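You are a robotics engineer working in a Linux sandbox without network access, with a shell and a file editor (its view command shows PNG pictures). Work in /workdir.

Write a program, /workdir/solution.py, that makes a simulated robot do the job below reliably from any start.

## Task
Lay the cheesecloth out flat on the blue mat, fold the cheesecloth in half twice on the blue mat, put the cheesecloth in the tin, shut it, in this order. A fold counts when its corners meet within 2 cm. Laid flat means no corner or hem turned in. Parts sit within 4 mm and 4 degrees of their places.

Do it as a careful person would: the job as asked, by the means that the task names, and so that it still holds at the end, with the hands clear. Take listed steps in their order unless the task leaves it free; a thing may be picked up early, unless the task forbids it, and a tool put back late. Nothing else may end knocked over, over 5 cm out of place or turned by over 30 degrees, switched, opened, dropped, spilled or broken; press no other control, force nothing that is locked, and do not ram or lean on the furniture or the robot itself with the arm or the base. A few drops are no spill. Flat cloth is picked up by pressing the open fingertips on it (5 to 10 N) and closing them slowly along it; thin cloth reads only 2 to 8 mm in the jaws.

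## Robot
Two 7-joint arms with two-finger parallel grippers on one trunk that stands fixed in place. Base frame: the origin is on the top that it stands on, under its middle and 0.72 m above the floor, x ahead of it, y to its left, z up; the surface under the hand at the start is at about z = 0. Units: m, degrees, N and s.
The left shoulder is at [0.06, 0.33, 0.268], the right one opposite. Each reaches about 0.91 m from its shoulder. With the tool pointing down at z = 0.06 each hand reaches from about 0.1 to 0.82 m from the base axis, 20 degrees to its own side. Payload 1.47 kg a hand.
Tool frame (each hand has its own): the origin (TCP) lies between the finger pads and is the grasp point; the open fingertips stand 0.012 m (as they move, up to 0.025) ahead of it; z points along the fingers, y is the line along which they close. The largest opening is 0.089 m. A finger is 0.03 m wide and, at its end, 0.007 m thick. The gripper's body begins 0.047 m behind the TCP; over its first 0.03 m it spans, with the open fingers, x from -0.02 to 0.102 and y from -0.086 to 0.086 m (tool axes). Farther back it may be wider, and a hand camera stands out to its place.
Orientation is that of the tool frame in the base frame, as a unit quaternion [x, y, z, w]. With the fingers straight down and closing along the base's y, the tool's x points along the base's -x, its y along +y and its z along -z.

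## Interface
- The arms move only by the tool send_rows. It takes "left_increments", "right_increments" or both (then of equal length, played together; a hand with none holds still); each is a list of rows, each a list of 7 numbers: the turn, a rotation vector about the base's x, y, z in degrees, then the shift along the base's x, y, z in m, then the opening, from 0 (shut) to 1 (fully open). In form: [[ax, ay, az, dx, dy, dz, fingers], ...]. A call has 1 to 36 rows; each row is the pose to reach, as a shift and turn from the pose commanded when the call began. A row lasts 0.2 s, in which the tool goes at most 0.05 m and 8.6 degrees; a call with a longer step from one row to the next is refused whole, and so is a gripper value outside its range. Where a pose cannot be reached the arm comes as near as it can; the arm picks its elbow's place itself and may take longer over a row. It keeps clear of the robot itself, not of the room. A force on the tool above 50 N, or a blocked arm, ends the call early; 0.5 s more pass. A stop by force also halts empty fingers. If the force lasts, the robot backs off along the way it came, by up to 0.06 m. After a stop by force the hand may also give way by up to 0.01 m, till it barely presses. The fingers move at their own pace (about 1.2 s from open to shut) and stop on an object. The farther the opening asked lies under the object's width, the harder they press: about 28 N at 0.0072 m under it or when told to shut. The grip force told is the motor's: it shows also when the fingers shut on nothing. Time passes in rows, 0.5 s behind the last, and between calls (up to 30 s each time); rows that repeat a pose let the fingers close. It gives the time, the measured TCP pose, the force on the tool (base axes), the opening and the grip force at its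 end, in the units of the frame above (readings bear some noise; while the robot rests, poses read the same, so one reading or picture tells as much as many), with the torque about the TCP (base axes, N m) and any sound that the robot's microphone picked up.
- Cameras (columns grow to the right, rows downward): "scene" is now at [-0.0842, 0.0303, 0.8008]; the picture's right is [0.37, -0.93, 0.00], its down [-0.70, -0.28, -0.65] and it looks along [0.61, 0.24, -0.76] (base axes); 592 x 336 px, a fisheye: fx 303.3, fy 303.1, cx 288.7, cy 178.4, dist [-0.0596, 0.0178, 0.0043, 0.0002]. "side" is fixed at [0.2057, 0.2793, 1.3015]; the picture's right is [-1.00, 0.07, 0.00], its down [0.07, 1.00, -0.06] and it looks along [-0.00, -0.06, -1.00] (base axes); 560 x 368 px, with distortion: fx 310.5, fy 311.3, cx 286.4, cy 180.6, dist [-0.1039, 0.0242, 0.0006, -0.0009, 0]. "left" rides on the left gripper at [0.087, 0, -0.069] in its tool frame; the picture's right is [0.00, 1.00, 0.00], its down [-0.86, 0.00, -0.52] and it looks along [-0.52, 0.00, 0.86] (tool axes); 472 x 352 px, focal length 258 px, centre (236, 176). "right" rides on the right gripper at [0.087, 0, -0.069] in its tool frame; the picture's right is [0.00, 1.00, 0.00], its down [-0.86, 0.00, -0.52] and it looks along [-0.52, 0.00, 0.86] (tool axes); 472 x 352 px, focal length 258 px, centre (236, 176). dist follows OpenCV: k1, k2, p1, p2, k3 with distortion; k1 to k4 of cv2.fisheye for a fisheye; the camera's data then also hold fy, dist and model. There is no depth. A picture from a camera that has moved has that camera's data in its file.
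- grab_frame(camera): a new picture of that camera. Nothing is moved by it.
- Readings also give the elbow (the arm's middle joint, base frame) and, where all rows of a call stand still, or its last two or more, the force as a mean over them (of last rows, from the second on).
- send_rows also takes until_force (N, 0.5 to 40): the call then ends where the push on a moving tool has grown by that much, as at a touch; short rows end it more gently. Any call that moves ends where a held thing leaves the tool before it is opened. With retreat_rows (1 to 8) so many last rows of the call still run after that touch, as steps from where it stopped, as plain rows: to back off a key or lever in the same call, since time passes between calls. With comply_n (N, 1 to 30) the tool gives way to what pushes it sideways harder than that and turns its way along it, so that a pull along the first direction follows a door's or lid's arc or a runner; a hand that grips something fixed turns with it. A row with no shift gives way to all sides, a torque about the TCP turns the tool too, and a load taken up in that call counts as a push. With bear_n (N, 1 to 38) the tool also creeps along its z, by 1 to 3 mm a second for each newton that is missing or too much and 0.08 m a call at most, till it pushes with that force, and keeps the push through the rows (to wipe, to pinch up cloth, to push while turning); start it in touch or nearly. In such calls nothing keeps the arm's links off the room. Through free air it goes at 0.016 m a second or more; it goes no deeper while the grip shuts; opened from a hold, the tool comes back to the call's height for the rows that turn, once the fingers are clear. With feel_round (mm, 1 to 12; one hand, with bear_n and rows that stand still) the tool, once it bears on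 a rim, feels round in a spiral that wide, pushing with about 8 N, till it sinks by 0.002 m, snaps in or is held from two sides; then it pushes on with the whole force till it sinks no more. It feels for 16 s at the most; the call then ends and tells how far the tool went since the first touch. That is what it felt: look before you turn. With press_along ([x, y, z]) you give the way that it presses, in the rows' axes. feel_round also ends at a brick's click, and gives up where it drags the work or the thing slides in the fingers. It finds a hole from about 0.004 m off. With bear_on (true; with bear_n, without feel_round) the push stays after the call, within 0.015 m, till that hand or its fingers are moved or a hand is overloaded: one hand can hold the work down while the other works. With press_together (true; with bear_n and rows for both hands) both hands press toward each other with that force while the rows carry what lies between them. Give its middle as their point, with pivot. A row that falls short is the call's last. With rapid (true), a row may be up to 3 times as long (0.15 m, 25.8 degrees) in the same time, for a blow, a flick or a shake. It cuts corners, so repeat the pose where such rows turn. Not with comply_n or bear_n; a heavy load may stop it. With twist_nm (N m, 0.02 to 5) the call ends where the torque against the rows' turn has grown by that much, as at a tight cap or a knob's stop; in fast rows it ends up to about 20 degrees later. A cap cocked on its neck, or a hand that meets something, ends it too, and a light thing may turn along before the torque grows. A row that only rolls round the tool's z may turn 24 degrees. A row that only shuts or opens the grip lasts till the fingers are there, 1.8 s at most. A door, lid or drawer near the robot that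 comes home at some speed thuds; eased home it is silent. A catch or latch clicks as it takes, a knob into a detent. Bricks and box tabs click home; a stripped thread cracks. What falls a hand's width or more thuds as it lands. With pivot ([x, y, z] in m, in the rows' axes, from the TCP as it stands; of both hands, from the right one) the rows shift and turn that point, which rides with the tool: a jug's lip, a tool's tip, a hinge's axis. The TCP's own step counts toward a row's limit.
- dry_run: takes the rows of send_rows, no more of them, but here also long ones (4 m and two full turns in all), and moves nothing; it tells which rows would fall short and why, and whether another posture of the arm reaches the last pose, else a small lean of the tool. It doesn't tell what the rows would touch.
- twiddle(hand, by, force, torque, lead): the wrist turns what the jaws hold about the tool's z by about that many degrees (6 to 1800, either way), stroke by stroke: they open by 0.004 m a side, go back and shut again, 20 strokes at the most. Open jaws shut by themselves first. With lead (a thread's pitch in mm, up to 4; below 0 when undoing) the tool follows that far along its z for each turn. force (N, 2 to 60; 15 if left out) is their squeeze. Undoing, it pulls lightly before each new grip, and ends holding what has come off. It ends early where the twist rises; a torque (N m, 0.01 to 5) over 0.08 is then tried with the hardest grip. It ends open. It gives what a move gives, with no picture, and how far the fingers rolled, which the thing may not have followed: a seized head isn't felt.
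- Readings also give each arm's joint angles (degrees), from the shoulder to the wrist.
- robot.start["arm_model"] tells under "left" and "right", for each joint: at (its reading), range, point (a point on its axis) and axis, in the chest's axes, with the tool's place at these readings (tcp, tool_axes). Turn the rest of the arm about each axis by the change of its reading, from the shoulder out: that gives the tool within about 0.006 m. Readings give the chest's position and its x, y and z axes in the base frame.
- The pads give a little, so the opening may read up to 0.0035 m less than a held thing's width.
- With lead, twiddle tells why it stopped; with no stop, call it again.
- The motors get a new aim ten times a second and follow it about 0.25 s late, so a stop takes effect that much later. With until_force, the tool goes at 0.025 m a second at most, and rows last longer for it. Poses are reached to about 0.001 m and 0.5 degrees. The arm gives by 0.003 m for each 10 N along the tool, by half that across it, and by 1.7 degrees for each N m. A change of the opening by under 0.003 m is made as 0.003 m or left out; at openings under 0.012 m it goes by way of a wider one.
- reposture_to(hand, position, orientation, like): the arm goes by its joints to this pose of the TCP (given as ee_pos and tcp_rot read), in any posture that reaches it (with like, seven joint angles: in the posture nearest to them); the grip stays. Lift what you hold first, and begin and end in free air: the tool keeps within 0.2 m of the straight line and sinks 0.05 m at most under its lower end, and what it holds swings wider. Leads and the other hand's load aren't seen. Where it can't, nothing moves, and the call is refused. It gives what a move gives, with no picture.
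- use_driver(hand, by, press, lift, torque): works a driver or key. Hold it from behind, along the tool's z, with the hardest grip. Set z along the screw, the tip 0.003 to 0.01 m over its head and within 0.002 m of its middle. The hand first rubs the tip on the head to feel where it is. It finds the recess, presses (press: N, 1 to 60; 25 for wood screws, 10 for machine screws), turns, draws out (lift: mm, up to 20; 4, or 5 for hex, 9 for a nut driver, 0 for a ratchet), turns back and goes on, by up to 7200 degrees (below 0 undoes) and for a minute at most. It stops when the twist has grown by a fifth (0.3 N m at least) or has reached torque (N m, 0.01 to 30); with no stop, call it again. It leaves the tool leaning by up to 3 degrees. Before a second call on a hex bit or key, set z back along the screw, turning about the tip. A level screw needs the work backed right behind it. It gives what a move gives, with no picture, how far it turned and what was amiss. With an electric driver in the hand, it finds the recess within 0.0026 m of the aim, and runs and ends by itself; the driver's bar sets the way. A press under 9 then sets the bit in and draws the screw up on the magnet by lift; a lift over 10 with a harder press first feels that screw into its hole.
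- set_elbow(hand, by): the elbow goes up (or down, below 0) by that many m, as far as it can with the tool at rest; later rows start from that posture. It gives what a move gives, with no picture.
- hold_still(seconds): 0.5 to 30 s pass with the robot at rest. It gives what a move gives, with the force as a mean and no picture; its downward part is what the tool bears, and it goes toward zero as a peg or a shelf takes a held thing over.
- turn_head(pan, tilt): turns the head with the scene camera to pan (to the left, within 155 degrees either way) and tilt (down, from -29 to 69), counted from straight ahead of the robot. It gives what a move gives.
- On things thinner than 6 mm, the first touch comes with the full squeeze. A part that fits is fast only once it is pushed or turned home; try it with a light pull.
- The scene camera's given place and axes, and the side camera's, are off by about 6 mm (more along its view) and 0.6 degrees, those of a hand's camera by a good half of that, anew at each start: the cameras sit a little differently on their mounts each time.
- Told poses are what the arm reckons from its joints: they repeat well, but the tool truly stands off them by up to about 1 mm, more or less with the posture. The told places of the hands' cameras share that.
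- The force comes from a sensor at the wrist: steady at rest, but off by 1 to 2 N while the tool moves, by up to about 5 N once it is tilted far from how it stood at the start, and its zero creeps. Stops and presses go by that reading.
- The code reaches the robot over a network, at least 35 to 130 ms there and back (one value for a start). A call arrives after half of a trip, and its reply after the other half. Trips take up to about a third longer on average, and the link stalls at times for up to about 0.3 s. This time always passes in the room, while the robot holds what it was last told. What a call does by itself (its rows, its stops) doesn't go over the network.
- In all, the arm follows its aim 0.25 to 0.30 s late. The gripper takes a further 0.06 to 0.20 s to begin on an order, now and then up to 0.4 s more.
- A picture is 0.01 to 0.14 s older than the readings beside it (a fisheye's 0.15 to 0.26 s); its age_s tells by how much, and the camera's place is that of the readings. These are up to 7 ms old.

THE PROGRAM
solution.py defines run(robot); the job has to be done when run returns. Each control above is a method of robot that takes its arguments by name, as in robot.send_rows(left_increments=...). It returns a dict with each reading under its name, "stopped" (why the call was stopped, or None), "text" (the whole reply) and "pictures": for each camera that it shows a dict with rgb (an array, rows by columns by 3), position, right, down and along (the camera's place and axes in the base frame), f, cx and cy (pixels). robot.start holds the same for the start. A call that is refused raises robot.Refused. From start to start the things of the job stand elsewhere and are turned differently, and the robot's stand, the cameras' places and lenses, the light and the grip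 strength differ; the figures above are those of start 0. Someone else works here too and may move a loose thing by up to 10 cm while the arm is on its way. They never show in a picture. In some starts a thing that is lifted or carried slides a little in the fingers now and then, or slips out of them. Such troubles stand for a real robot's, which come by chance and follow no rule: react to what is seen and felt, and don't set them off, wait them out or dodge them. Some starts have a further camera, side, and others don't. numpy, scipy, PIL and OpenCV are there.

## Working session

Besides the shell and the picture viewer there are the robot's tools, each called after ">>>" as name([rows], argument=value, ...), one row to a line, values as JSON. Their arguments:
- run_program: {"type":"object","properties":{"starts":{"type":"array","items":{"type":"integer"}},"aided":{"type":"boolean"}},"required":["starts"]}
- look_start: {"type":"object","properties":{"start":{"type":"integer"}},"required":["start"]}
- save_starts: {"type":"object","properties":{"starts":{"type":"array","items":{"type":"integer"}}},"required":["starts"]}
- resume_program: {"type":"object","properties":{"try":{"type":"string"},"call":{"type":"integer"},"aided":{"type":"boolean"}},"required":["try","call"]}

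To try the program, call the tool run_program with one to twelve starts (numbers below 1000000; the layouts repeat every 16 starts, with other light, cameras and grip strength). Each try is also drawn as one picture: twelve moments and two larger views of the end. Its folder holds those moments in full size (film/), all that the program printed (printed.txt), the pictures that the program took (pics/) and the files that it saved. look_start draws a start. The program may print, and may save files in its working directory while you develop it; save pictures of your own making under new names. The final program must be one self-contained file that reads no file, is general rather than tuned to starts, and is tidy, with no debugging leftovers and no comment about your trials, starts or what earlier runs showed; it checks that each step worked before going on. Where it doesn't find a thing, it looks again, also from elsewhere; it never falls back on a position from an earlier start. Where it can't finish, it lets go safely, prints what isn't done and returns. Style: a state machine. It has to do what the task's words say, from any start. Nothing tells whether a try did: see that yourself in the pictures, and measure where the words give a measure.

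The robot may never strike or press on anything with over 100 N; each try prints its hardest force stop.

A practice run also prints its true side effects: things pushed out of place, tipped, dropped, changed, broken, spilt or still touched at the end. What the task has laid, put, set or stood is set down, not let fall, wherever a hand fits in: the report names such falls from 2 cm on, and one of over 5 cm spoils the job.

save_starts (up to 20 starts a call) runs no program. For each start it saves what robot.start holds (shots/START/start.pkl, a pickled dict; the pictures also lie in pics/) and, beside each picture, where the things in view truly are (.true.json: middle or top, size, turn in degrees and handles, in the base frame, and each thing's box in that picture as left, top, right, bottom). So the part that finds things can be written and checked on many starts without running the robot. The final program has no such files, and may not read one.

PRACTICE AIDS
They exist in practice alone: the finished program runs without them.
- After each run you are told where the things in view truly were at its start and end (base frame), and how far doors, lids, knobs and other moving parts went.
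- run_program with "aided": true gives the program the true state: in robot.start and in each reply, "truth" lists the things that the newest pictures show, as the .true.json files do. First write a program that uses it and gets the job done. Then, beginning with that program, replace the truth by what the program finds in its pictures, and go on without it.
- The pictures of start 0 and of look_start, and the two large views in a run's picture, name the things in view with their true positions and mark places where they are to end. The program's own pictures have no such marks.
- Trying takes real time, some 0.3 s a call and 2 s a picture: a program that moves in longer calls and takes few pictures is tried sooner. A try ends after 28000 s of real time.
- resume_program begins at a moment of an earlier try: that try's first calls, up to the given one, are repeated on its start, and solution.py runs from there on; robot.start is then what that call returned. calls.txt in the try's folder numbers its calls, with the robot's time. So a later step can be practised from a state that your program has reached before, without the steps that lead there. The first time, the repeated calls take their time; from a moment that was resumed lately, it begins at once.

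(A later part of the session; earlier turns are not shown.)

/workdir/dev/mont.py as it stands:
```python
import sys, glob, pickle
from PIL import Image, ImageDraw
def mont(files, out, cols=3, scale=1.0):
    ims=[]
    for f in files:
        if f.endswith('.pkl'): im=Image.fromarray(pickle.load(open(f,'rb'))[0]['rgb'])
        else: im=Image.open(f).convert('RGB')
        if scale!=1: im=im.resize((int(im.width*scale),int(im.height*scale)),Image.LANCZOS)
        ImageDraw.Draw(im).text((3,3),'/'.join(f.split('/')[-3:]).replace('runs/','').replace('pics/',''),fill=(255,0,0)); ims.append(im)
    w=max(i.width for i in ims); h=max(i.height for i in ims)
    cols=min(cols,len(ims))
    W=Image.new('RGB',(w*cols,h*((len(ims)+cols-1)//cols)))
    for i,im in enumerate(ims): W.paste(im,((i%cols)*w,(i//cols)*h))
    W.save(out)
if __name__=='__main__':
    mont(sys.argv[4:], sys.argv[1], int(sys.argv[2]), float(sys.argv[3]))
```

```bash
cd /workdir; for n in 0 2 3 4 13 1; do echo "== $n"; grep -E "pic .* (hang|held|freed|inspect|hang1|land1|fold1) |note" runs/011_start$n/log.txt | cut -c1-210 | awk '!s[$1]++'; done; grep DRY runs/011_start1/log.txt | cut -c1-260; F=""; for n in 0 2 3 4 13 1; do F="$F $(ls runs/011_start$n/p*inspect*.pkl)"; done; python3 dev/mont.py /tmp/m.png 3 1.1 $F
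```

```text
== 0
71.0 pic 4 hang own [[0.453, 0.229, 0.291], [0.493, 0.26, 0.046], [0.463, -0.02, 0.037], [0.457, -0.012, 0.282]] open 0.16 top 0.303
77.8 pic 5 held own [[0.195, 0.276, 0.035], [0.48, 0.317, 0.007], [0.488, 0.022, 0.004], [0.196, 0.046, 0.018]] open 0.92 top 0.047
82.7 pic 7 freed own [[0.189, 0.29, 0.005], [0.48, 0.316, 0.007], [0.49, 0.023, 0.004], [0.198, 0.009, 0.004]] open 0.98 top 0.015
87.2 pic 9 inspect own [[0.189, 0.29, 0.005], [0.48, 0.316, 0.007], [0.49, 0.023, 0.004], [0.198, 0.009, 0.004]] open 0.98 top 0.015
107.6 pic 10 hang1 own [[0.33, 0.307, 0.026], [0.339, 0.31, 0.028], [0.331, 0.02, 0.028], [0.328, 0.017, 0.027]] open 0.06 top 0.174
112.6 pic 12 land1 own [[0.43, 0.31, 0.007], [0.435, 0.312, 0.01], [0.438, 0.019, 0.005], [0.429, 0.013, 0.004]] open 0.5 top 0.03
121.2 pic 13 fold1 own [[0.43, 0.31, 0.007], [0.435, 0.312, 0.01], [0.438, 0.019, 0.005], [0.429, 0.013, 0.004]] open 0.52 top 0.018
== 2
73.9 pic 4 hang own [[0.396, 0.275, 0.279], [0.427, 0.301, 0.046], [0.429, 0.019, 0.045], [0.399, 0.052, 0.276]] open 0.17 top 0.304
81.0 pic 5 held own [[0.161, 0.321, 0.03], [0.448, 0.369, 0.008], [0.454, 0.073, 0.004], [0.163, 0.108, 0.016]] open 0.9 top 0.043
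87.6 pic 7 freed own [[0.157, 0.348, 0.006], [0.448, 0.369, 0.008], [0.455, 0.074, 0.004], [0.166, 0.073, 0.004]] open 0.96 top 0.015
94.0 pic 9 inspect own [[0.157, 0.348, 0.006], [0.448, 0.369, 0.008], [0.455, 0.074, 0.004], [0.166, 0.073, 0.004]] open 0.96 top 0.015
== 3
77.3 pic 4 hang own [[0.409, 0.277, 0.275], [0.431, 0.299, 0.045], [0.433, 0.016, 0.048], [0.399, 0.058, 0.276]] open 0.18 top 0.304
85.2 pic 5 held own [[0.172, 0.331, 0.025], [0.461, 0.355, 0.006], [0.451, 0.06, 0.009], [0.164, 0.11, 0.015]] open 0.91 top 0.045
90.1 pic 7 freed own [[0.171, 0.353, 0.008], [0.463, 0.354, 0.006], [0.451, 0.061, 0.009], [0.16, 0.074, 0.004]] open 0.98 top 0.016
96.0 pic 9 inspect own [[0.171, 0.353, 0.008], [0.463, 0.354, 0.006], [0.451, 0.061, 0.009], [0.16, 0.074, 0.004]] open 0.98 top 0.016
114.9 pic 10 hang1 own [[0.296, 0.357, 0.025], [0.315, 0.356, 0.024], [0.319, 0.066, 0.028], [0.311, 0.067, 0.028]] open 0.06 top 0.173
120.0 pic 12 land1 own [[0.382, 0.361, 0.004], [0.386, 0.359, 0.005], [0.388, 0.064, 0.009], [0.38, 0.063, 0.004]] open 0.49 top 0.028
127.6 pic 13 fold1 own [[0.383, 0.361, 0.004], [0.387, 0.359, 0.005], [0.388, 0.064, 0.009], [0.38, 0.063, 0.004]] open 0.51 top 0.018
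== 4
78.0 pic 4 hang own [[0.461, 0.316, 0.277], [0.463, 0.308, 0.042], [0.465, 0.021, 0.038], [0.463, 0.019, 0.276]] open 0.07 top 0.304
85.5 pic 5 held own [[0.224, 0.363, 0.024], [0.482, 0.361, 0.008], [0.482, 0.066, 0.004], [0.233, 0.074, 0.015]] open 0.89 top 0.044
90.6 pic 7 freed own [[0.2, 0.362, 0.004], [0.482, 0.361, 0.008], [0.482, 0.066, 0.004], [0.187, 0.071, 0.004]] open 0.99 top 0.014
97.3 pic 9 inspect own [[0.2, 0.362, 0.004], [0.482, 0.361, 0.008], [0.482, 0.066, 0.004], [0.187, 0.071, 0.004]] open 0.99 top 0.014
123.0 pic 10 hang1 own [[0.319, 0.364, 0.031], [0.338, 0.361, 0.028], [0.329, 0.069, 0.027], [0.327, 0.071, 0.028]] open 0.06 top 0.175
128.2 pic 12 land1 own [[0.425, 0.368, 0.004], [0.434, 0.367, 0.004], [0.439, 0.07, 0.005], [0.431, 0.071, 0.004]] open 0.5 top 0.029
136.6 pic 13 fold1 own [[0.426, 0.367, 0.004], [0.435, 0.367, 0.004], [0.439, 0.07, 0.005], [0.431, 0.071, 0.004]] open 0.51 top 0.019
== 13
76.4 pic 4 hang own [[0.409, 0.216, 0.277], [0.403, 0.21, 0.038], [0.431, -0.069, 0.043], [0.411, -0.081, 0.276]] open 0.07 top 0.304
83.0 pic 5 held own [[0.202, 0.262, 0.023], [0.463, 0.264, 0.004], [0.461, -0.028, 0.01], [0.212, -0.027, 0.016]] open 0.89 top 0.043
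87.5 pic 7 freed own [[0.174, 0.259, 0.004], [0.46, 0.266, 0.004], [0.462, -0.027, 0.009], [0.217, -0.027, 0.004]] open 0.92 top 0.032
93.6 pic 9 inspect own [[0.174, 0.259, 0.004], [0.46, 0.266, 0.004], [0.462, -0.027, 0.009], [0.217, -0.027, 0.004]] open 0.92 top 0.032
118.6 pic 10 hang1 own [[0.301, 0.261, 0.029], [0.304, 0.26, 0.028], [0.32, -0.03, 0.03], [0.307, -0.03, 0.029]] open 0.07 top 0.174
123.5 pic 12 land1 own [[0.38, 0.263, 0.004], [0.385, 0.263, 0.005], [0.387, -0.031, 0.01], [0.38, -0.032, 0.004]] open 0.5 top 0.029
132.3 pic 13 fold1 own [[0.381, 0.263, 0.004], [0.385, 0.263, 0.004], [0.388, -0.03, 0.01], [0.38, -0.032, 0.004]] open 0.52 top 0.018
== 1
67.0 pic 4 hang own [[0.35, 0.278, 0.275], [0.365, 0.288, 0.037], [0.409, 0.011, 0.052], [0.352, 0.057, 0.277]] open 0.17 top 0.304
73.6 pic 5 held own [[0.166, 0.329, 0.025], [0.454, 0.364, 0.003], [0.453, 0.068, 0.005], [0.162, 0.107, 0.017]] open 0.91 top 0.045
78.5 pic 7 freed own [[0.166, 0.362, 0.009], [0.455, 0.363, 0.003], [0.454, 0.068, 0.005], [0.162, 0.072, 0.004]] open 0.99 top 0.012
84.1 pic 9 inspect own [[0.166, 0.362, 0.009], [0.455, 0.363, 0.003], [0.454, 0.068, 0.005], [0.162, 0.072, 0.004]] open 0.99 top 0.012
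108.0 pic 10 hang1 own [[0.292, 0.363, 0.03], [0.31, 0.363, 0.027], [0.315, 0.073, 0.028], [0.303, 0.073, 0.028]] open 0.08 top 0.175
112.9 pic 12 land1 own [[0.361, 0.369, 0.004], [0.367, 0.365, 0.009], [0.373, 0.071, 0.011], [0.365, 0.07, 0.004]] open 0.5 top 0.029
119.8 pic 13 fold1 own [[0.361, 0.369, 0.004], [0.367, 0.365, 0.01], [0.373, 0.071, 0.011], [0.365, 0.07, 0.004]] open 0.52 top 0.021
DRY -180 0.18 0 [   5. -136.    0.  204.   -0.  112.    5.] [-0.222  0.354  0.174] left hand would fall short: row 1 (row 1: joint 2, 4 at its end (1 is at the shoulder); short by 0.047 m and 0.0 degrees; no clear posture reaches the last pose from here; it do
DRY -180 0.18 15 [  3. -42.   0. 183.   1.  54.   3.] [-0.098  0.339  0.52 ] every row is in reach
DRY -180 0.18 30 [  2. -17.   0. 170.   1.  57.   1.] [0.026 0.331 0.564] every row is in reach
DRY -180 0.18 45 [  2.   2.   0. 157.   2.  66.   1.] [0.124 0.328 0.559] every row is in reach
DRY -180 0.16 0 [   6. -140.    0.  204.   -0.  117.    6.] [-0.228  0.359  0.197] left hand would fall short: row 1 (row 1: joint 2, 4 at its end (1 is at the shoulder); short by 0.064 m and 0.0 degrees; no clear posture reaches the last pose from here)
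DRY -180 0.16 15 [  4. -53.   0. 187.   1.  60.   3.] [-0.141  0.343  0.487] every row is in reach
DRY -180 0.16 30 [  3. -22.   0. 174.   2.  58.   1.] [0.001 0.333 0.56 ] every row is in reach
DRY -180 0.16 45 [  2.  -1.   0. 161.   2.  65.   1.] [0.109 0.328 0.562] every row is in reach
DRY -180 0.14 0 [   7. -162.    0.  204.   -0.  139.    7.] [-0.18   0.36   0.094] left hand would fall short: row 1 (row 1: joint 2, 4 at its end (1 is at the shoulder); short by 0.082 m and 0.0 degrees; no clear posture reaches the last pose from here)
DRY -180 0.14 15 [  4. -67.   0. 191.   1.  71.   4.] [-0.19   0.347  0.429] left hand would fall short: row 1 (row 1: the arm would meet the robot's body; short by 0.025 m and 2.0 degrees; no clear posture reaches the last pose from here)
DRY -180 0.14 30 [  3. -27.   0. 177.   2.  60.   2.] [-0.026  0.334  0.553] left hand would fall short: row 1 (row 1: the arm would meet the robot's body; short by 0.017 m and 2.0 degrees; no clear posture reaches the last pose from here)
DRY -180 0.14 45 [  2.  -4.   0. 165.   2.  64.   1.] [0.093 0.329 0.564] left hand would fall short: row 1 (row 1: the arm would meet the robot's body; short by 0.015 m and 3.0 degrees; no clear posture reaches the last pose from here)
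DRY -90 0.18 0 [   5. -136.    0.  204.   -0.  112.   95.] [-0.221  0.353  0.173] left hand would fall short: row 1 (row 1: joint 2, 4 at its end (1 is at the shoulder); short by 0.046 m and 21.0 degrees; no clear posture reaches the last pose from here)
DRY -90 0.18 15 [  3. -42.   0. 183.   1.  54.  93.] [-0.098  0.339  0.52 ] every row is in reach
DRY -90 0.18 30 [  2. -17.   0. 170.   1.  57.  91.] [0.026 0.331 0.564] every row is in reach
DRY -90 0.18 45 [  2.   2.   0. 157.   2.  66.  91.] [0.124 0.328 0.559] every row is in reach
DRY -90 0.16 0 [   6. -140.    0.  204.   -0.  117.   96.] [-0.228  0.359  0.197] left hand would fall short: row 1 (row 1: joint 2, 4 at its end (1 is at the shoulder); short by 0.064 m and 29.0 degrees; no clear posture reaches the last pose from here)
DRY -90 0.16 15 [  4. -53.   0. 187.   1.  60.  93.] [-0.141  0.343  0.487] left hand would fall short: row 1 (row 1: the arm would meet the robot's body; short by 0.027 m and 12.0 degrees; no clear posture reaches the last pose from here)
DRY -90 0.16 30 [  3. -22.   0. 174.   2.  58.  91.] [0.002 0.333 0.56 ] left hand would fall short: row 1 (row 1: the arm would meet the robot's body; short by 0.01 m and 5.0 degrees; no clear posture reaches the last pose from here)
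DRY -90 0.16 45 [  2.  -1.   0. 161.   2.  65.  91.] [0.109 0.328 0.561] every row is in reach
DRY -90 0.14 0 [   7. -162.    0.  204.   -0.  139.   97.] [-0.18   0.36   0.094] left hand would fall short: row 1 (row 1: joint 2, 4 at its end (1 is at the shoulder); short by 0.081 m and 34.0 degrees; no clear posture reaches the last pose from here)
DRY -90 0.14 15 [  4. -67.   0. 191.   1.  71.  93.] [-0.189  0.347  0.429] left hand would fall short: row 1 (row 1: the arm would meet the robot's body; short by 0.047 m and 21.0 degrees; no clear posture reaches the last pose from here)
DRY -90 0.14 30 [  3. -27.   0. 177.   2.  60.  92.] [-0.026  0.334  0.553] left hand would fall short: row 1 (row 1: the arm would meet the robot's body; short by 0.033 m and 16.0 degrees; no clear posture reaches the last pose from here)
DRY -90 0.14 45 [  2.  -4.   0. 165.   2.  64.  91.] [0.093 0.329 0.564] left hand would fall short: row 1 (row 1: the arm would meet the robot's body; short by 0.026 m and 12.0 degrees; no clear posture reaches the last pose from here)
```

View /tmp/m.png

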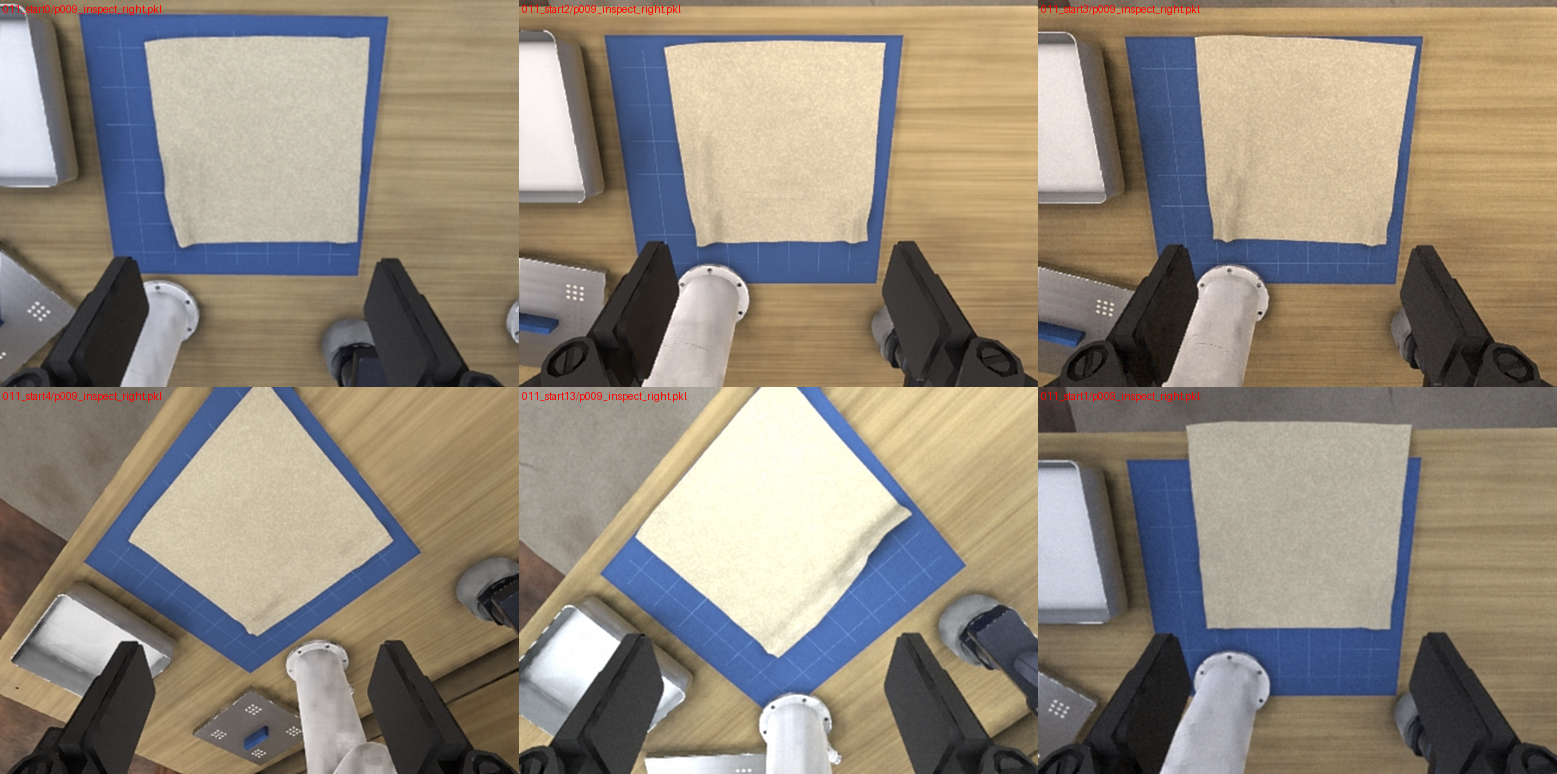

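```bash
cd /workdir; for n in 0 3 4 13 1; do echo "== $n"; grep -E "pic .* (test|undone|fold1) |TEST" runs/011_start$n/log.txt | cut -c1-210; done; tail -8 runs/011_start2/moves.txt | cut -c1-330;  F=""; for n in 0 3 4 13 1; do F="$F $(ls runs/011_start$n/p*fold1*.pkl) $(ls runs/011_start$n/p*test_*.pkl | head -1) $(ls runs/011_start$n/p*undone_*.pkl | head -1)"; done; python3 dev/mont.py /tmp/m.png 3 0.95 $F
```

```text
== 0
121.2 pic 13 fold1 own [[0.43, 0.31, 0.007], [0.435, 0.312, 0.01], [0.438, 0.019, 0.005], [0.429, 0.013, 0.004]] open 0.52 top 0.018
TEST 0 0.135 7 0.45 0 4 1 gap 0.0032 z 0.004257848708612646
130.6 pic 14 test own [[0.425, 0.292, 0.048], [0.42, 0.308, 0.053], [0.439, 0.026, 0.005], [0.43, 0.02, 0.004]] open 0.45 top 0.07
135.3 pic 15 undone own [[0.425, 0.317, 0.009], [0.426, 0.322, 0.012], [0.434, 0.057, 0.005], [0.425, 0.051, 0.004]] open 0.48 top 0.028
TEST 0 -0.08 10 0.45 0 0 0 gap 0.0029 z 0.005300999976000569
148.9 pic 16 test own [[0.422, 0.315, 0.008], [0.423, 0.32, 0.011], [0.425, 0.056, 0.035], [0.434, 0.05, 0.007]] open 0.45 top 0.064
154.7 pic 17 undone own [[0.422, 0.314, 0.008], [0.423, 0.319, 0.011], [0.434, 0.056, 0.007], [0.437, 0.048, 0.004]] open 0.47 top 0.024
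== 3
127.6 pic 13 fold1 own [[0.383, 0.361, 0.004], [0.387, 0.359, 0.005], [0.388, 0.064, 0.009], [0.38, 0.063, 0.004]] open 0.51 top 0.018
TEST 0 0.142 7 0.3 0 6 1 gap 0.002 z 0.006030171116303516
137.9 pic 14 test own [[0.367, 0.357, 0.022], [0.366, 0.356, 0.026], [0.389, 0.066, 0.008], [0.38, 0.062, 0.004]] open 0.49 top 0.056
142.1 pic 15 undone own [[0.379, 0.36, 0.004], [0.384, 0.355, 0.006], [0.389, 0.066, 0.008], [0.38, 0.062, 0.004]] open 0.51 top 0.019
TEST 0 -0.08 3 0.45 0 0 0 gap 0.0023 z 0.004600249998500006
157.3 pic 16 test own [[0.379, 0.352, 0.004], [0.388, 0.338, 0.005], [0.384, 0.103, 0.008], [0.386, 0.055, 0.004]] open 0.47 top 0.066
163.1 pic 17 undone own [[0.378, 0.349, 0.004], [0.386, 0.335, 0.005], [0.387, 0.107, 0.01], [0.385, 0.051, 0.004]] open 0.48 top 0.031
TEST -0.06 0 7 0.45 0 0 0 gap 0.002 z 0.004500249998500003
175.8 pic 18 test own [[0.344, 0.343, 0.004], [0.354, 0.326, 0.006], [0.378, 0.114, 0.009], [0.374, 0.057, 0.004]] open 0.43 top 0.065
181.9 pic 19 undone own [[0.346, 0.346, 0.004], [0.355, 0.329, 0.005], [0.378, 0.116, 0.01], [0.375, 0.059, 0.004]] open 0.46 top 0.03
== 4
136.6 pic 13 fold1 own [[0.426, 0.367, 0.004], [0.435, 0.367, 0.004], [0.439, 0.07, 0.005], [0.431, 0.071, 0.004]] open 0.51 top 0.019
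TEST 0 0.13 7 0.6 0 3 1 gap 0.0051 z 0.004437222232214762
146.7 pic 14 test own [[0.413, 0.344, 0.049], [0.423, 0.352, 0.054], [0.439, 0.07, 0.005], [0.431, 0.072, 0.004]] open 0.46 top 0.068
151.9 pic 15 undone own [[0.423, 0.353, 0.004], [0.435, 0.363, 0.014], [0.439, 0.07, 0.005], [0.431, 0.072, 0.004]] open 0.5 top 0.02
TEST 0 0 7 0.9 0 0 0 gap 0.0031 z 0.00500124996875078
175.0 pic 16 test own [[0.428, 0.297, 0.004], [0.438, 0.286, 0.004], [0.438, 0.096, 0.005], [0.431, 0.1, 0.004]] open 0.32 top 0.079
183.9 pic 17 undone own [[0.431, 0.337, 0.004], [0.439, 0.331, 0.004], [0.44, 0.088, 0.005], [0.433, 0.093, 0.004]] open 0.41 top 0.037
== 13
132.3 pic 13 fold1 own [[0.381, 0.263, 0.004], [0.385, 0.263, 0.004], [0.388, -0.03, 0.01], [0.38, -0.032, 0.004]] open 0.52 top 0.018
TEST 0 0.135 15 0.45 0 4 1 gap 0.0046 z 0.004268540644602244
142.6 pic 14 test own [[0.367, 0.23, 0.044], [0.376, 0.256, 0.054], [0.389, -0.021, 0.01], [0.381, -0.023, 0.004]] open 0.46 top 0.067
147.3 pic 15 undone own [[0.375, 0.277, 0.011], [0.389, 0.279, 0.017], [0.396, 0.005, 0.011], [0.388, 0.003, 0.004]] open 0.48 top 0.022
TEST 0.065 -0.08 7 0.45 -10 0 0 gap 0.0038 z 0.006870053899698733
160.7 pic 16 test own [[0.39, 0.264, 0.004], [0.402, 0.264, 0.004], [0.399, 0.026, 0.038], [0.382, 0.047, 0.02]] open 0.44 top 0.067
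167.1 pic 17 undone own [[0.39, 0.263, 0.004], [0.402, 0.263, 0.004], [0.399, -0.001, 0.004], [0.378, 0.038, 0.004]] open 0.47 top 0.023
TEST 0 0 10 0.7 0 0 0 gap 0.0038 z 0.0045006499857003085
176.7 pic 18 test own [[0.403, 0.209, 0.004], [0.415, 0.206, 0.004], [0.399, 0.028, 0.004], [0.377, 0.065, 0.004]] open 0.34 top 0.081
182.9 pic 19 undone own [[0.411, 0.21, 0.004], [0.419, 0.207, 0.005], [0.403, -0.003, 0.005], [0.38, 0.034, 0.004]] open 0.43 top 0.026
== 1
119.8 pic 13 fold1 own [[0.361, 0.369, 0.004], [0.367, 0.365, 0.01], [0.373, 0.071, 0.011], [0.365, 0.07, 0.004]] open 0.52 top 0.021
TEST 0 0.135 7 0.45 0 4 0 gap 0.0067 z 0.004169290812288437
135.2 pic 14 test own [[0.351, 0.373, 0.043], [0.361, 0.377, 0.053], [0.373, 0.093, 0.011], [0.365, 0.092, 0.004]] open 0.46 top 0.07
140.9 pic 15 undone own [[0.363, 0.371, 0.004], [0.373, 0.366, 0.012], [0.373, 0.093, 0.011], [0.365, 0.092, 0.004]] open 0.49 top 0.02
TEST 0 -0.08 15 0.45 0 0 0 gap 0.0038 z 0.004802249889755399
153.6 pic 16 test own [[0.364, 0.364, 0.004], [0.372, 0.359, 0.009], [0.368, 0.105, 0.03], [0.36, 0.119, 0.013]] open 0.43 top 0.072
158.5 pic 17 undone own [[0.363, 0.367, 0.004], [0.371, 0.364, 0.011], [0.374, 0.093, 0.008], [0.364, 0.088, 0.004]] open 0.48 top 0.032
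TEST 0 0 15 0.7 10 0 0 gap 0.0035 z 0.007007372599206151
166.6 pic 18 test own [[0.35, 0.334, 0.004], [0.356, 0.331, 0.01], [0.377, 0.122, 0.011], [0.368, 0.117, 0.004]] open 0.36 top 0.072
174.1 pic 19 undone own [[0.352, 0.364, 0.004], [0.358, 0.361, 0.01], [0.387, 0.102, 0.011], [0.378, 0.097, 0.004]] open 0.46 top 0.031
94.0 +1.3 send_rows set_grips<go<see_cloth<see | r [0.307 0.215 0.306] -180 [15.  0.] g88.7 J[70, 20, 2, 77, -15, 79, 74] F[-0.2, 0.0, 0.5]
94.0 +0.0 grab_frame picture<table_view<see_cloth<see
96.7 +2.7 reposture_to go<pinch<fold1<run | l [0.299 0.356 0.097] -89 [  0. -20.] g61.7 J[-23, -33, 0, 165, 22, 57, 54] F[-0.4, -0.1, 0.4]
99.7 +3.0 reposture_to go<pinch<fold1<run | r [0.305 0.08  0.097] -89 [0. 0.] g88.7 J[55, 9, 5, 124, -1, 46, -31] F[-0.1, -0.4, 0.7]
101.0 +1.3 send_rows move<pinch<fold1 | l [0.297 0.356 0.057] -88 [  1. -20.] g39.7 J[-21, -25, -1, 168, 26, 47, 50] F[-0.2, -0.2, 0.2] | r [0.305 0.08  0.057] -88 [-0. -0.] g40.3 J[59, 14, 0, 126, 0, 41, -32] F[-0.2, 0.0, 0.6]
102.3 +1.3 send_rows move<pinch<fold1 | l [0.298 0.356 0.007] -89 [  0. -20.] g40.0 J[-17, -12, -2, 168, 34, 35, 42] F[-0.5, -0.9, 1.3] | r [0.305 0.08  0.007] -88 [-0. -0.] g40.3 J[59, 20, 0, 127, 0, 33, -32] F[0.1, 0.0, 0.8]
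110.9 +8.6 send_rows rub<pinch<fold1<run | l [0.299 0.357 0.007] -89 [  0. -20.] g0.0 J[-17, -12, -2, 169, 34, 34, 42] F[-0.2, -1.1, 7.5] | r [0.307 0.082 0.004] -89 [0. 0.] g2.8 J[58, 21, 0, 127, 0, 32, -32] F[0.6, -0.3, 6.8]
111.8 +0.9 send_rows move<pinch<fold1 | l [0.298 0.355 0.03 ] -89 [  0. -20.] g0.0 J[-19, -18, -1, 169, 29, 40, 47] F[-0.6, 0.2, 0.4] | r [0.303 0.078 0.028] -89 [-0. -0.] g2.8 J[59, 17, 1, 127, 0, 36, -32] F[0.0, 0.3, 0.3]
```

View /tmp/m.png

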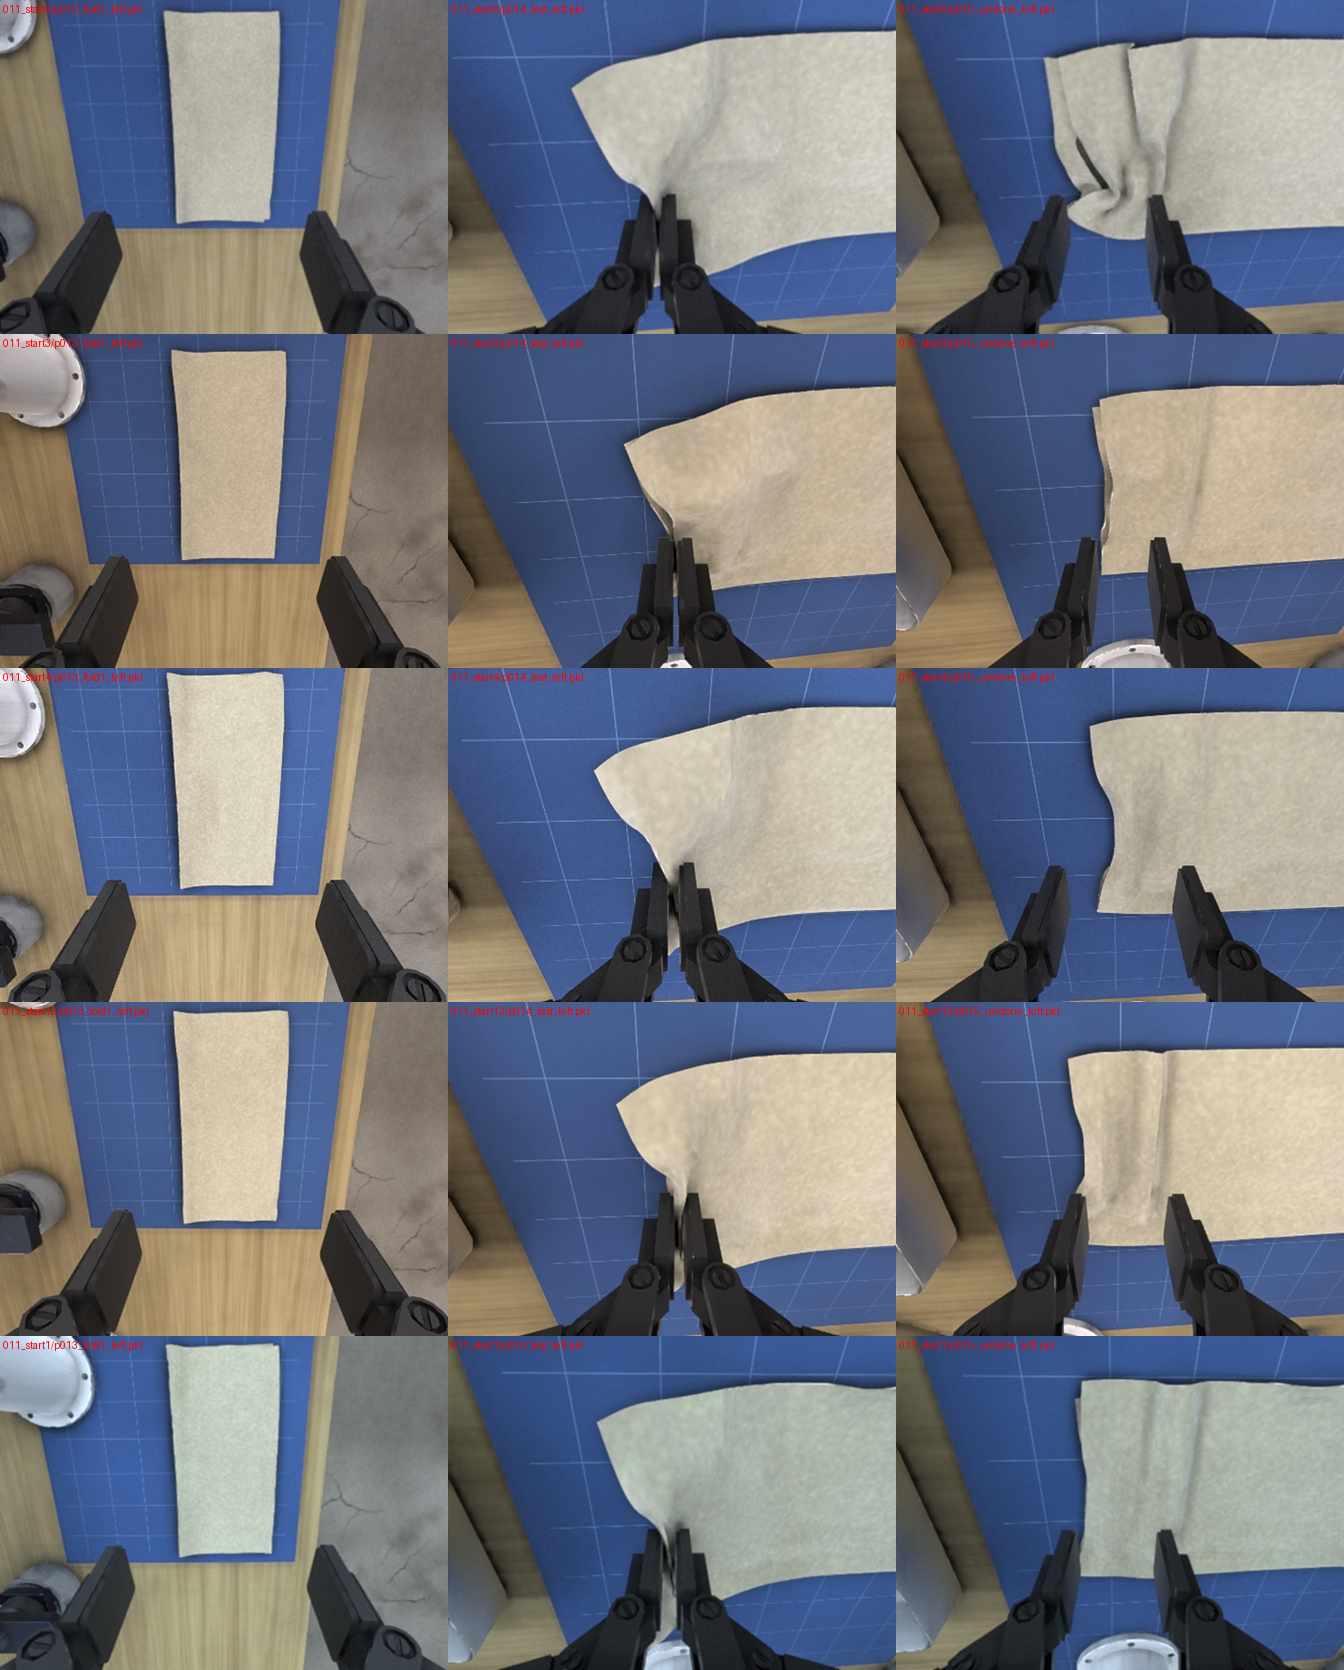

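```bash
cd /workdir; python3 dev/mont.py /tmp/m.png 3 1.0 runs/011_start0/p016*.pkl runs/011_start3/p016*.pkl runs/011_start3/p018*.pkl runs/011_start4/p016*.pkl runs/011_start13/p016*.pkl runs/011_start13/p018*.pkl runs/011_start1/p016*.pkl runs/011_start1/p018*.pkl runs/011_start1/p012*.pkl; tail -4 runs/011_start0/moves.txt | cut -c1-250; grep -n "rub" runs/011_start3/moves.txt | cut -c1-200;  grep -A3 -B2 "rub<tests" runs/011_start4/moves.txt | cut -c1-200 | head -40
```

```text
155.7 +1.0 send_rows move<go<tests | r [0.356 0.164 0.059] -180 [ 0. -0.] g40.0 J[44, 31, 18, 101, -13, 50, 68] F[-0.1, 0.0, 0.3]
156.9 +1.2 send_rows move<tests<run | r [0.355 0.163 0.009] -180 [-0.  0.] g40.0 J[44, 36, 17, 102, -14, 44, 68] F[-0.2, -0.1, 0.1]
160.7 +3.8 send_rows rub<tests<run | r [0.359 0.169 0.005] -180 [0. 1.] g2.0 J[44, 37, 17, 102, -14, 42, 68] F[1.2, 1.0, 19.4]
161.7 +1.0 send_rows move<tests<run | r [0.354 0.162 0.039] -180 [-0. -0.] g2.0 J[44, 33, 18, 102, -13, 48, 67] F[0.6, -0.3, -0.4]
7:17.1 +8.3 send_rows rub<pinch<draw_out<run | r [ 0.434 -0.14   0.001] -61 [0. 0.] g2.9 J[25, 13, 2, 140, -1, 27, -91] F[0.0, -0.7, 7.6]
15:41.2 +8.1 send_rows rub<pinch<halve<run | l [0.336 0.062 0.004] -116 [ 0. -0.] g3.2 J[36, 8, 8, 147, -3, 25, 110] F[-0.6, 1.2, 7.2]
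27:71.1 +8.0 send_rows rub<pinch<take_side_corner<run | l [ 0.302 -0.047  0.001] -127 [ 0. -0.] g2.9 J[43, 17, 14, 134, -9, 30, 117] F[-0.1, 0.9, 7.1]
47:110.5 +7.8 send_rows rub<pinch<fold1<run | l [0.313 0.351 0.005] -93 [ -0. -10.] g2.9 J[12, -14, -26, 170, 9, 25, 66] F[-1.5, -0.4, 7.3] | r [0.303 0.078 0.004] -92 [0. 0.] g2.9 J[57, 20, 2, 128, -
64:136.2 +1.6 send_rows rub<tests<run | l [0.317 0.335 0.006] -180 [ 0. -6.] g6.1 J[-3, -14, -1, 171, 14, 23, -17] F[-0.5, 2.2, 7.1]
68:141.0 +1.7 send_rows rub<tests<run | l [0.317 0.349 0.01 ] -180 [ 0. -6.] g26.4 J[-4, -15, -3, 171, 13, 25, -19] F[0.1, 0.6, 0.2]
75:156.2 +8.0 send_rows rub<tests<run | r [0.315 0.127 0.005] -180 [-0.  0.] g2.3 J[59, 27, 2, 116, -1, 36, 61] F[-0.2, -0.7, 3.0]
79:161.8 +3.1 send_rows rub<tests<run | r [0.315 0.127 0.005] -180 [-0.  0.] g40.3 J[59, 27, 2, 116, -1, 37, 61] F[-0.3, 0.5, 2.5]
84:174.1 +8.3 send_rows rub<tests<run | r [0.256 0.208 0.005] -180 [-0.  0.] g2.9 J[66, 35, 4, 104, -3, 42, 72] F[-0.6, -0.4, 7.1]
88:180.9 +3.7 send_rows rub<tests<run | r [0.256 0.21  0.003] -180 [0. 1.] g40.3 J[66, 35, 4, 104, -4, 41, 72] F[-0.5, 0.0, 6.3]
141.3 +1.4 send_rows set_grips<go<tests<run | l [0.363 0.348 0.059] -180 [-0. -3.] g53.7 J[-6, -17, 1, 161, 5, 36, -9] F[0.6, 0.2, 0.3]
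142.6 +1.3 send_rows move<tests<run | l [0.363 0.348 0.009] -180 [ 0. -3.] g53.7 J[-5, -6, 0, 163, 8, 24, -11] F[0.3, 0.1, -0.1]
145.6 +3.0 send_rows rub<tests<run | l [0.366 0.322 0.004] -180 [ 0. -3.] g5.1 J[-2, -5, 3, 163, 9, 22, -7] F[0.3, 1.7, 7.2]
146.7 +1.1 send_rows move<tests<run | l [0.363 0.321 0.052] -180 [ 0. -3.] g5.1 J[-3, -16, 3, 162, 7, 34, -6] F[0.2, 0.0, -0.2]
146.7 +0.0 grab_frame picture<dev<tests<run
148.1 +1.4 send_rows move<tests<run | l [0.366 0.322 0.007] -180 [ 0. -3.] g5.1 J[-2, -5, 3, 163, 9, 22, -7] F[0.0, 0.5, 0.6]
150.9 +2.8 send_rows rub<tests<run | l [0.367 0.348 0.001] -180 [ 1. -3.] g54.1 J[-4, -4, 0, 163, 9, 21, -13] F[0.6, -1.8, 5.0]
151.9 +1.0 send_rows move<tests<run | l [0.365 0.348 0.059] -180 [ 1. -3.] g53.7 J[-5, -17, 0, 161, 6, 35, -10] F[0.3, 0.4, -0.2]
151.9 +0.0 grab_frame picture<dev<tests<run
153.9 +2.0 send_rows move<go<park | l [0.381 0.551 0.2  ] -150 [-0. -0.] g53.7 J[-22, -15, -11, 133, -3, 62, -2] F[0.1, 0.2, -0.2]
--
158.5 +2.0 send_rows set_grips<go<tests<run | r [0.365 0.139 0.064] -180 [20.  0.] g40.1 J[61, 22, 1, 116, -31, 36, 86] F[-0.2, -0.2, 0.3]
159.8 +1.3 send_rows move<tests<run | r [0.364 0.138 0.014] -180 [20.  0.] g40.1 J[62, 28, -1, 116, -35, 31, 91] F[-0.5, 0.1, 0.7]
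163.7 +3.9 send_rows rub<tests<run | r [0.373 0.145 0.01 ] -180 [21.  1.] g6.1 J[62, 29, -2, 115, -36, 29, 91] F[-1.3, -0.7, 21.9]
164.7 +1.0 send_rows move<tests<run | r [0.372 0.137 0.045] -180 [20.  0.] g4.4 J[61, 24, 0, 116, -33, 33, 87] F[-0.1, 0.0, 0.2]
166.5 +1.8 send_rows move<go<tests | r [0.363 0.219 0.06 ] -180 [ 0. -0.] g79.6 J[52, 40, 12, 85, -10, 56, 66] F[-0.1, 0.1, 0.1]
167.8 +1.3 send_rows move<tests<run | r [0.364 0.219 0.009] -180 [-0.  0.] g79.6 J[52, 44, 11, 87, -10, 50, 66] F[0.0, 0.2, -0.1]
173.8 +6.0 send_rows rub<tests<run | r [0.365 0.221 0.005] -180 [0. 0.] g4.1 J[53, 45, 11, 86, -10, 49, 67] F[-1.1, 0.0, 8.2]
175.0 +1.2 send_rows move<tests<run | r [0.364 0.218 0.05 ] -180 [0. 0.] g3.1 J[52, 40, 12, 86, -9, 55, 66] F[0.0, 0.0, 0.0]
175.0 +0.0 grab_frame picture<dev<tests<run
176.4 +1.4 send_rows move<tests<run | r [0.364 0.222 0.008] -180 [0. 0.] g3.1 J[53, 44, 11, 87, -10, 49, 67] F[-0.6, -0.2, 1.3]
182.7 +6.3 send_rows rub<tests<run | r [ 0.365  0.222 -0.005] -180 [0. 1.] g80.2 J[52, 46, 11, 87, -10, 48, 66] F[0.0, 0.5, 3.9]
183.9 +1.2 send_rows move<tests<run | r [0.365 0.221 0.053] -180 [0. 1.] g79.9 J[52, 40, 12, 86, -9, 54, 66] F[0.0, 0.1, 0.1]
183.9 +0.0 grab_frame picture<dev<tests<run
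```

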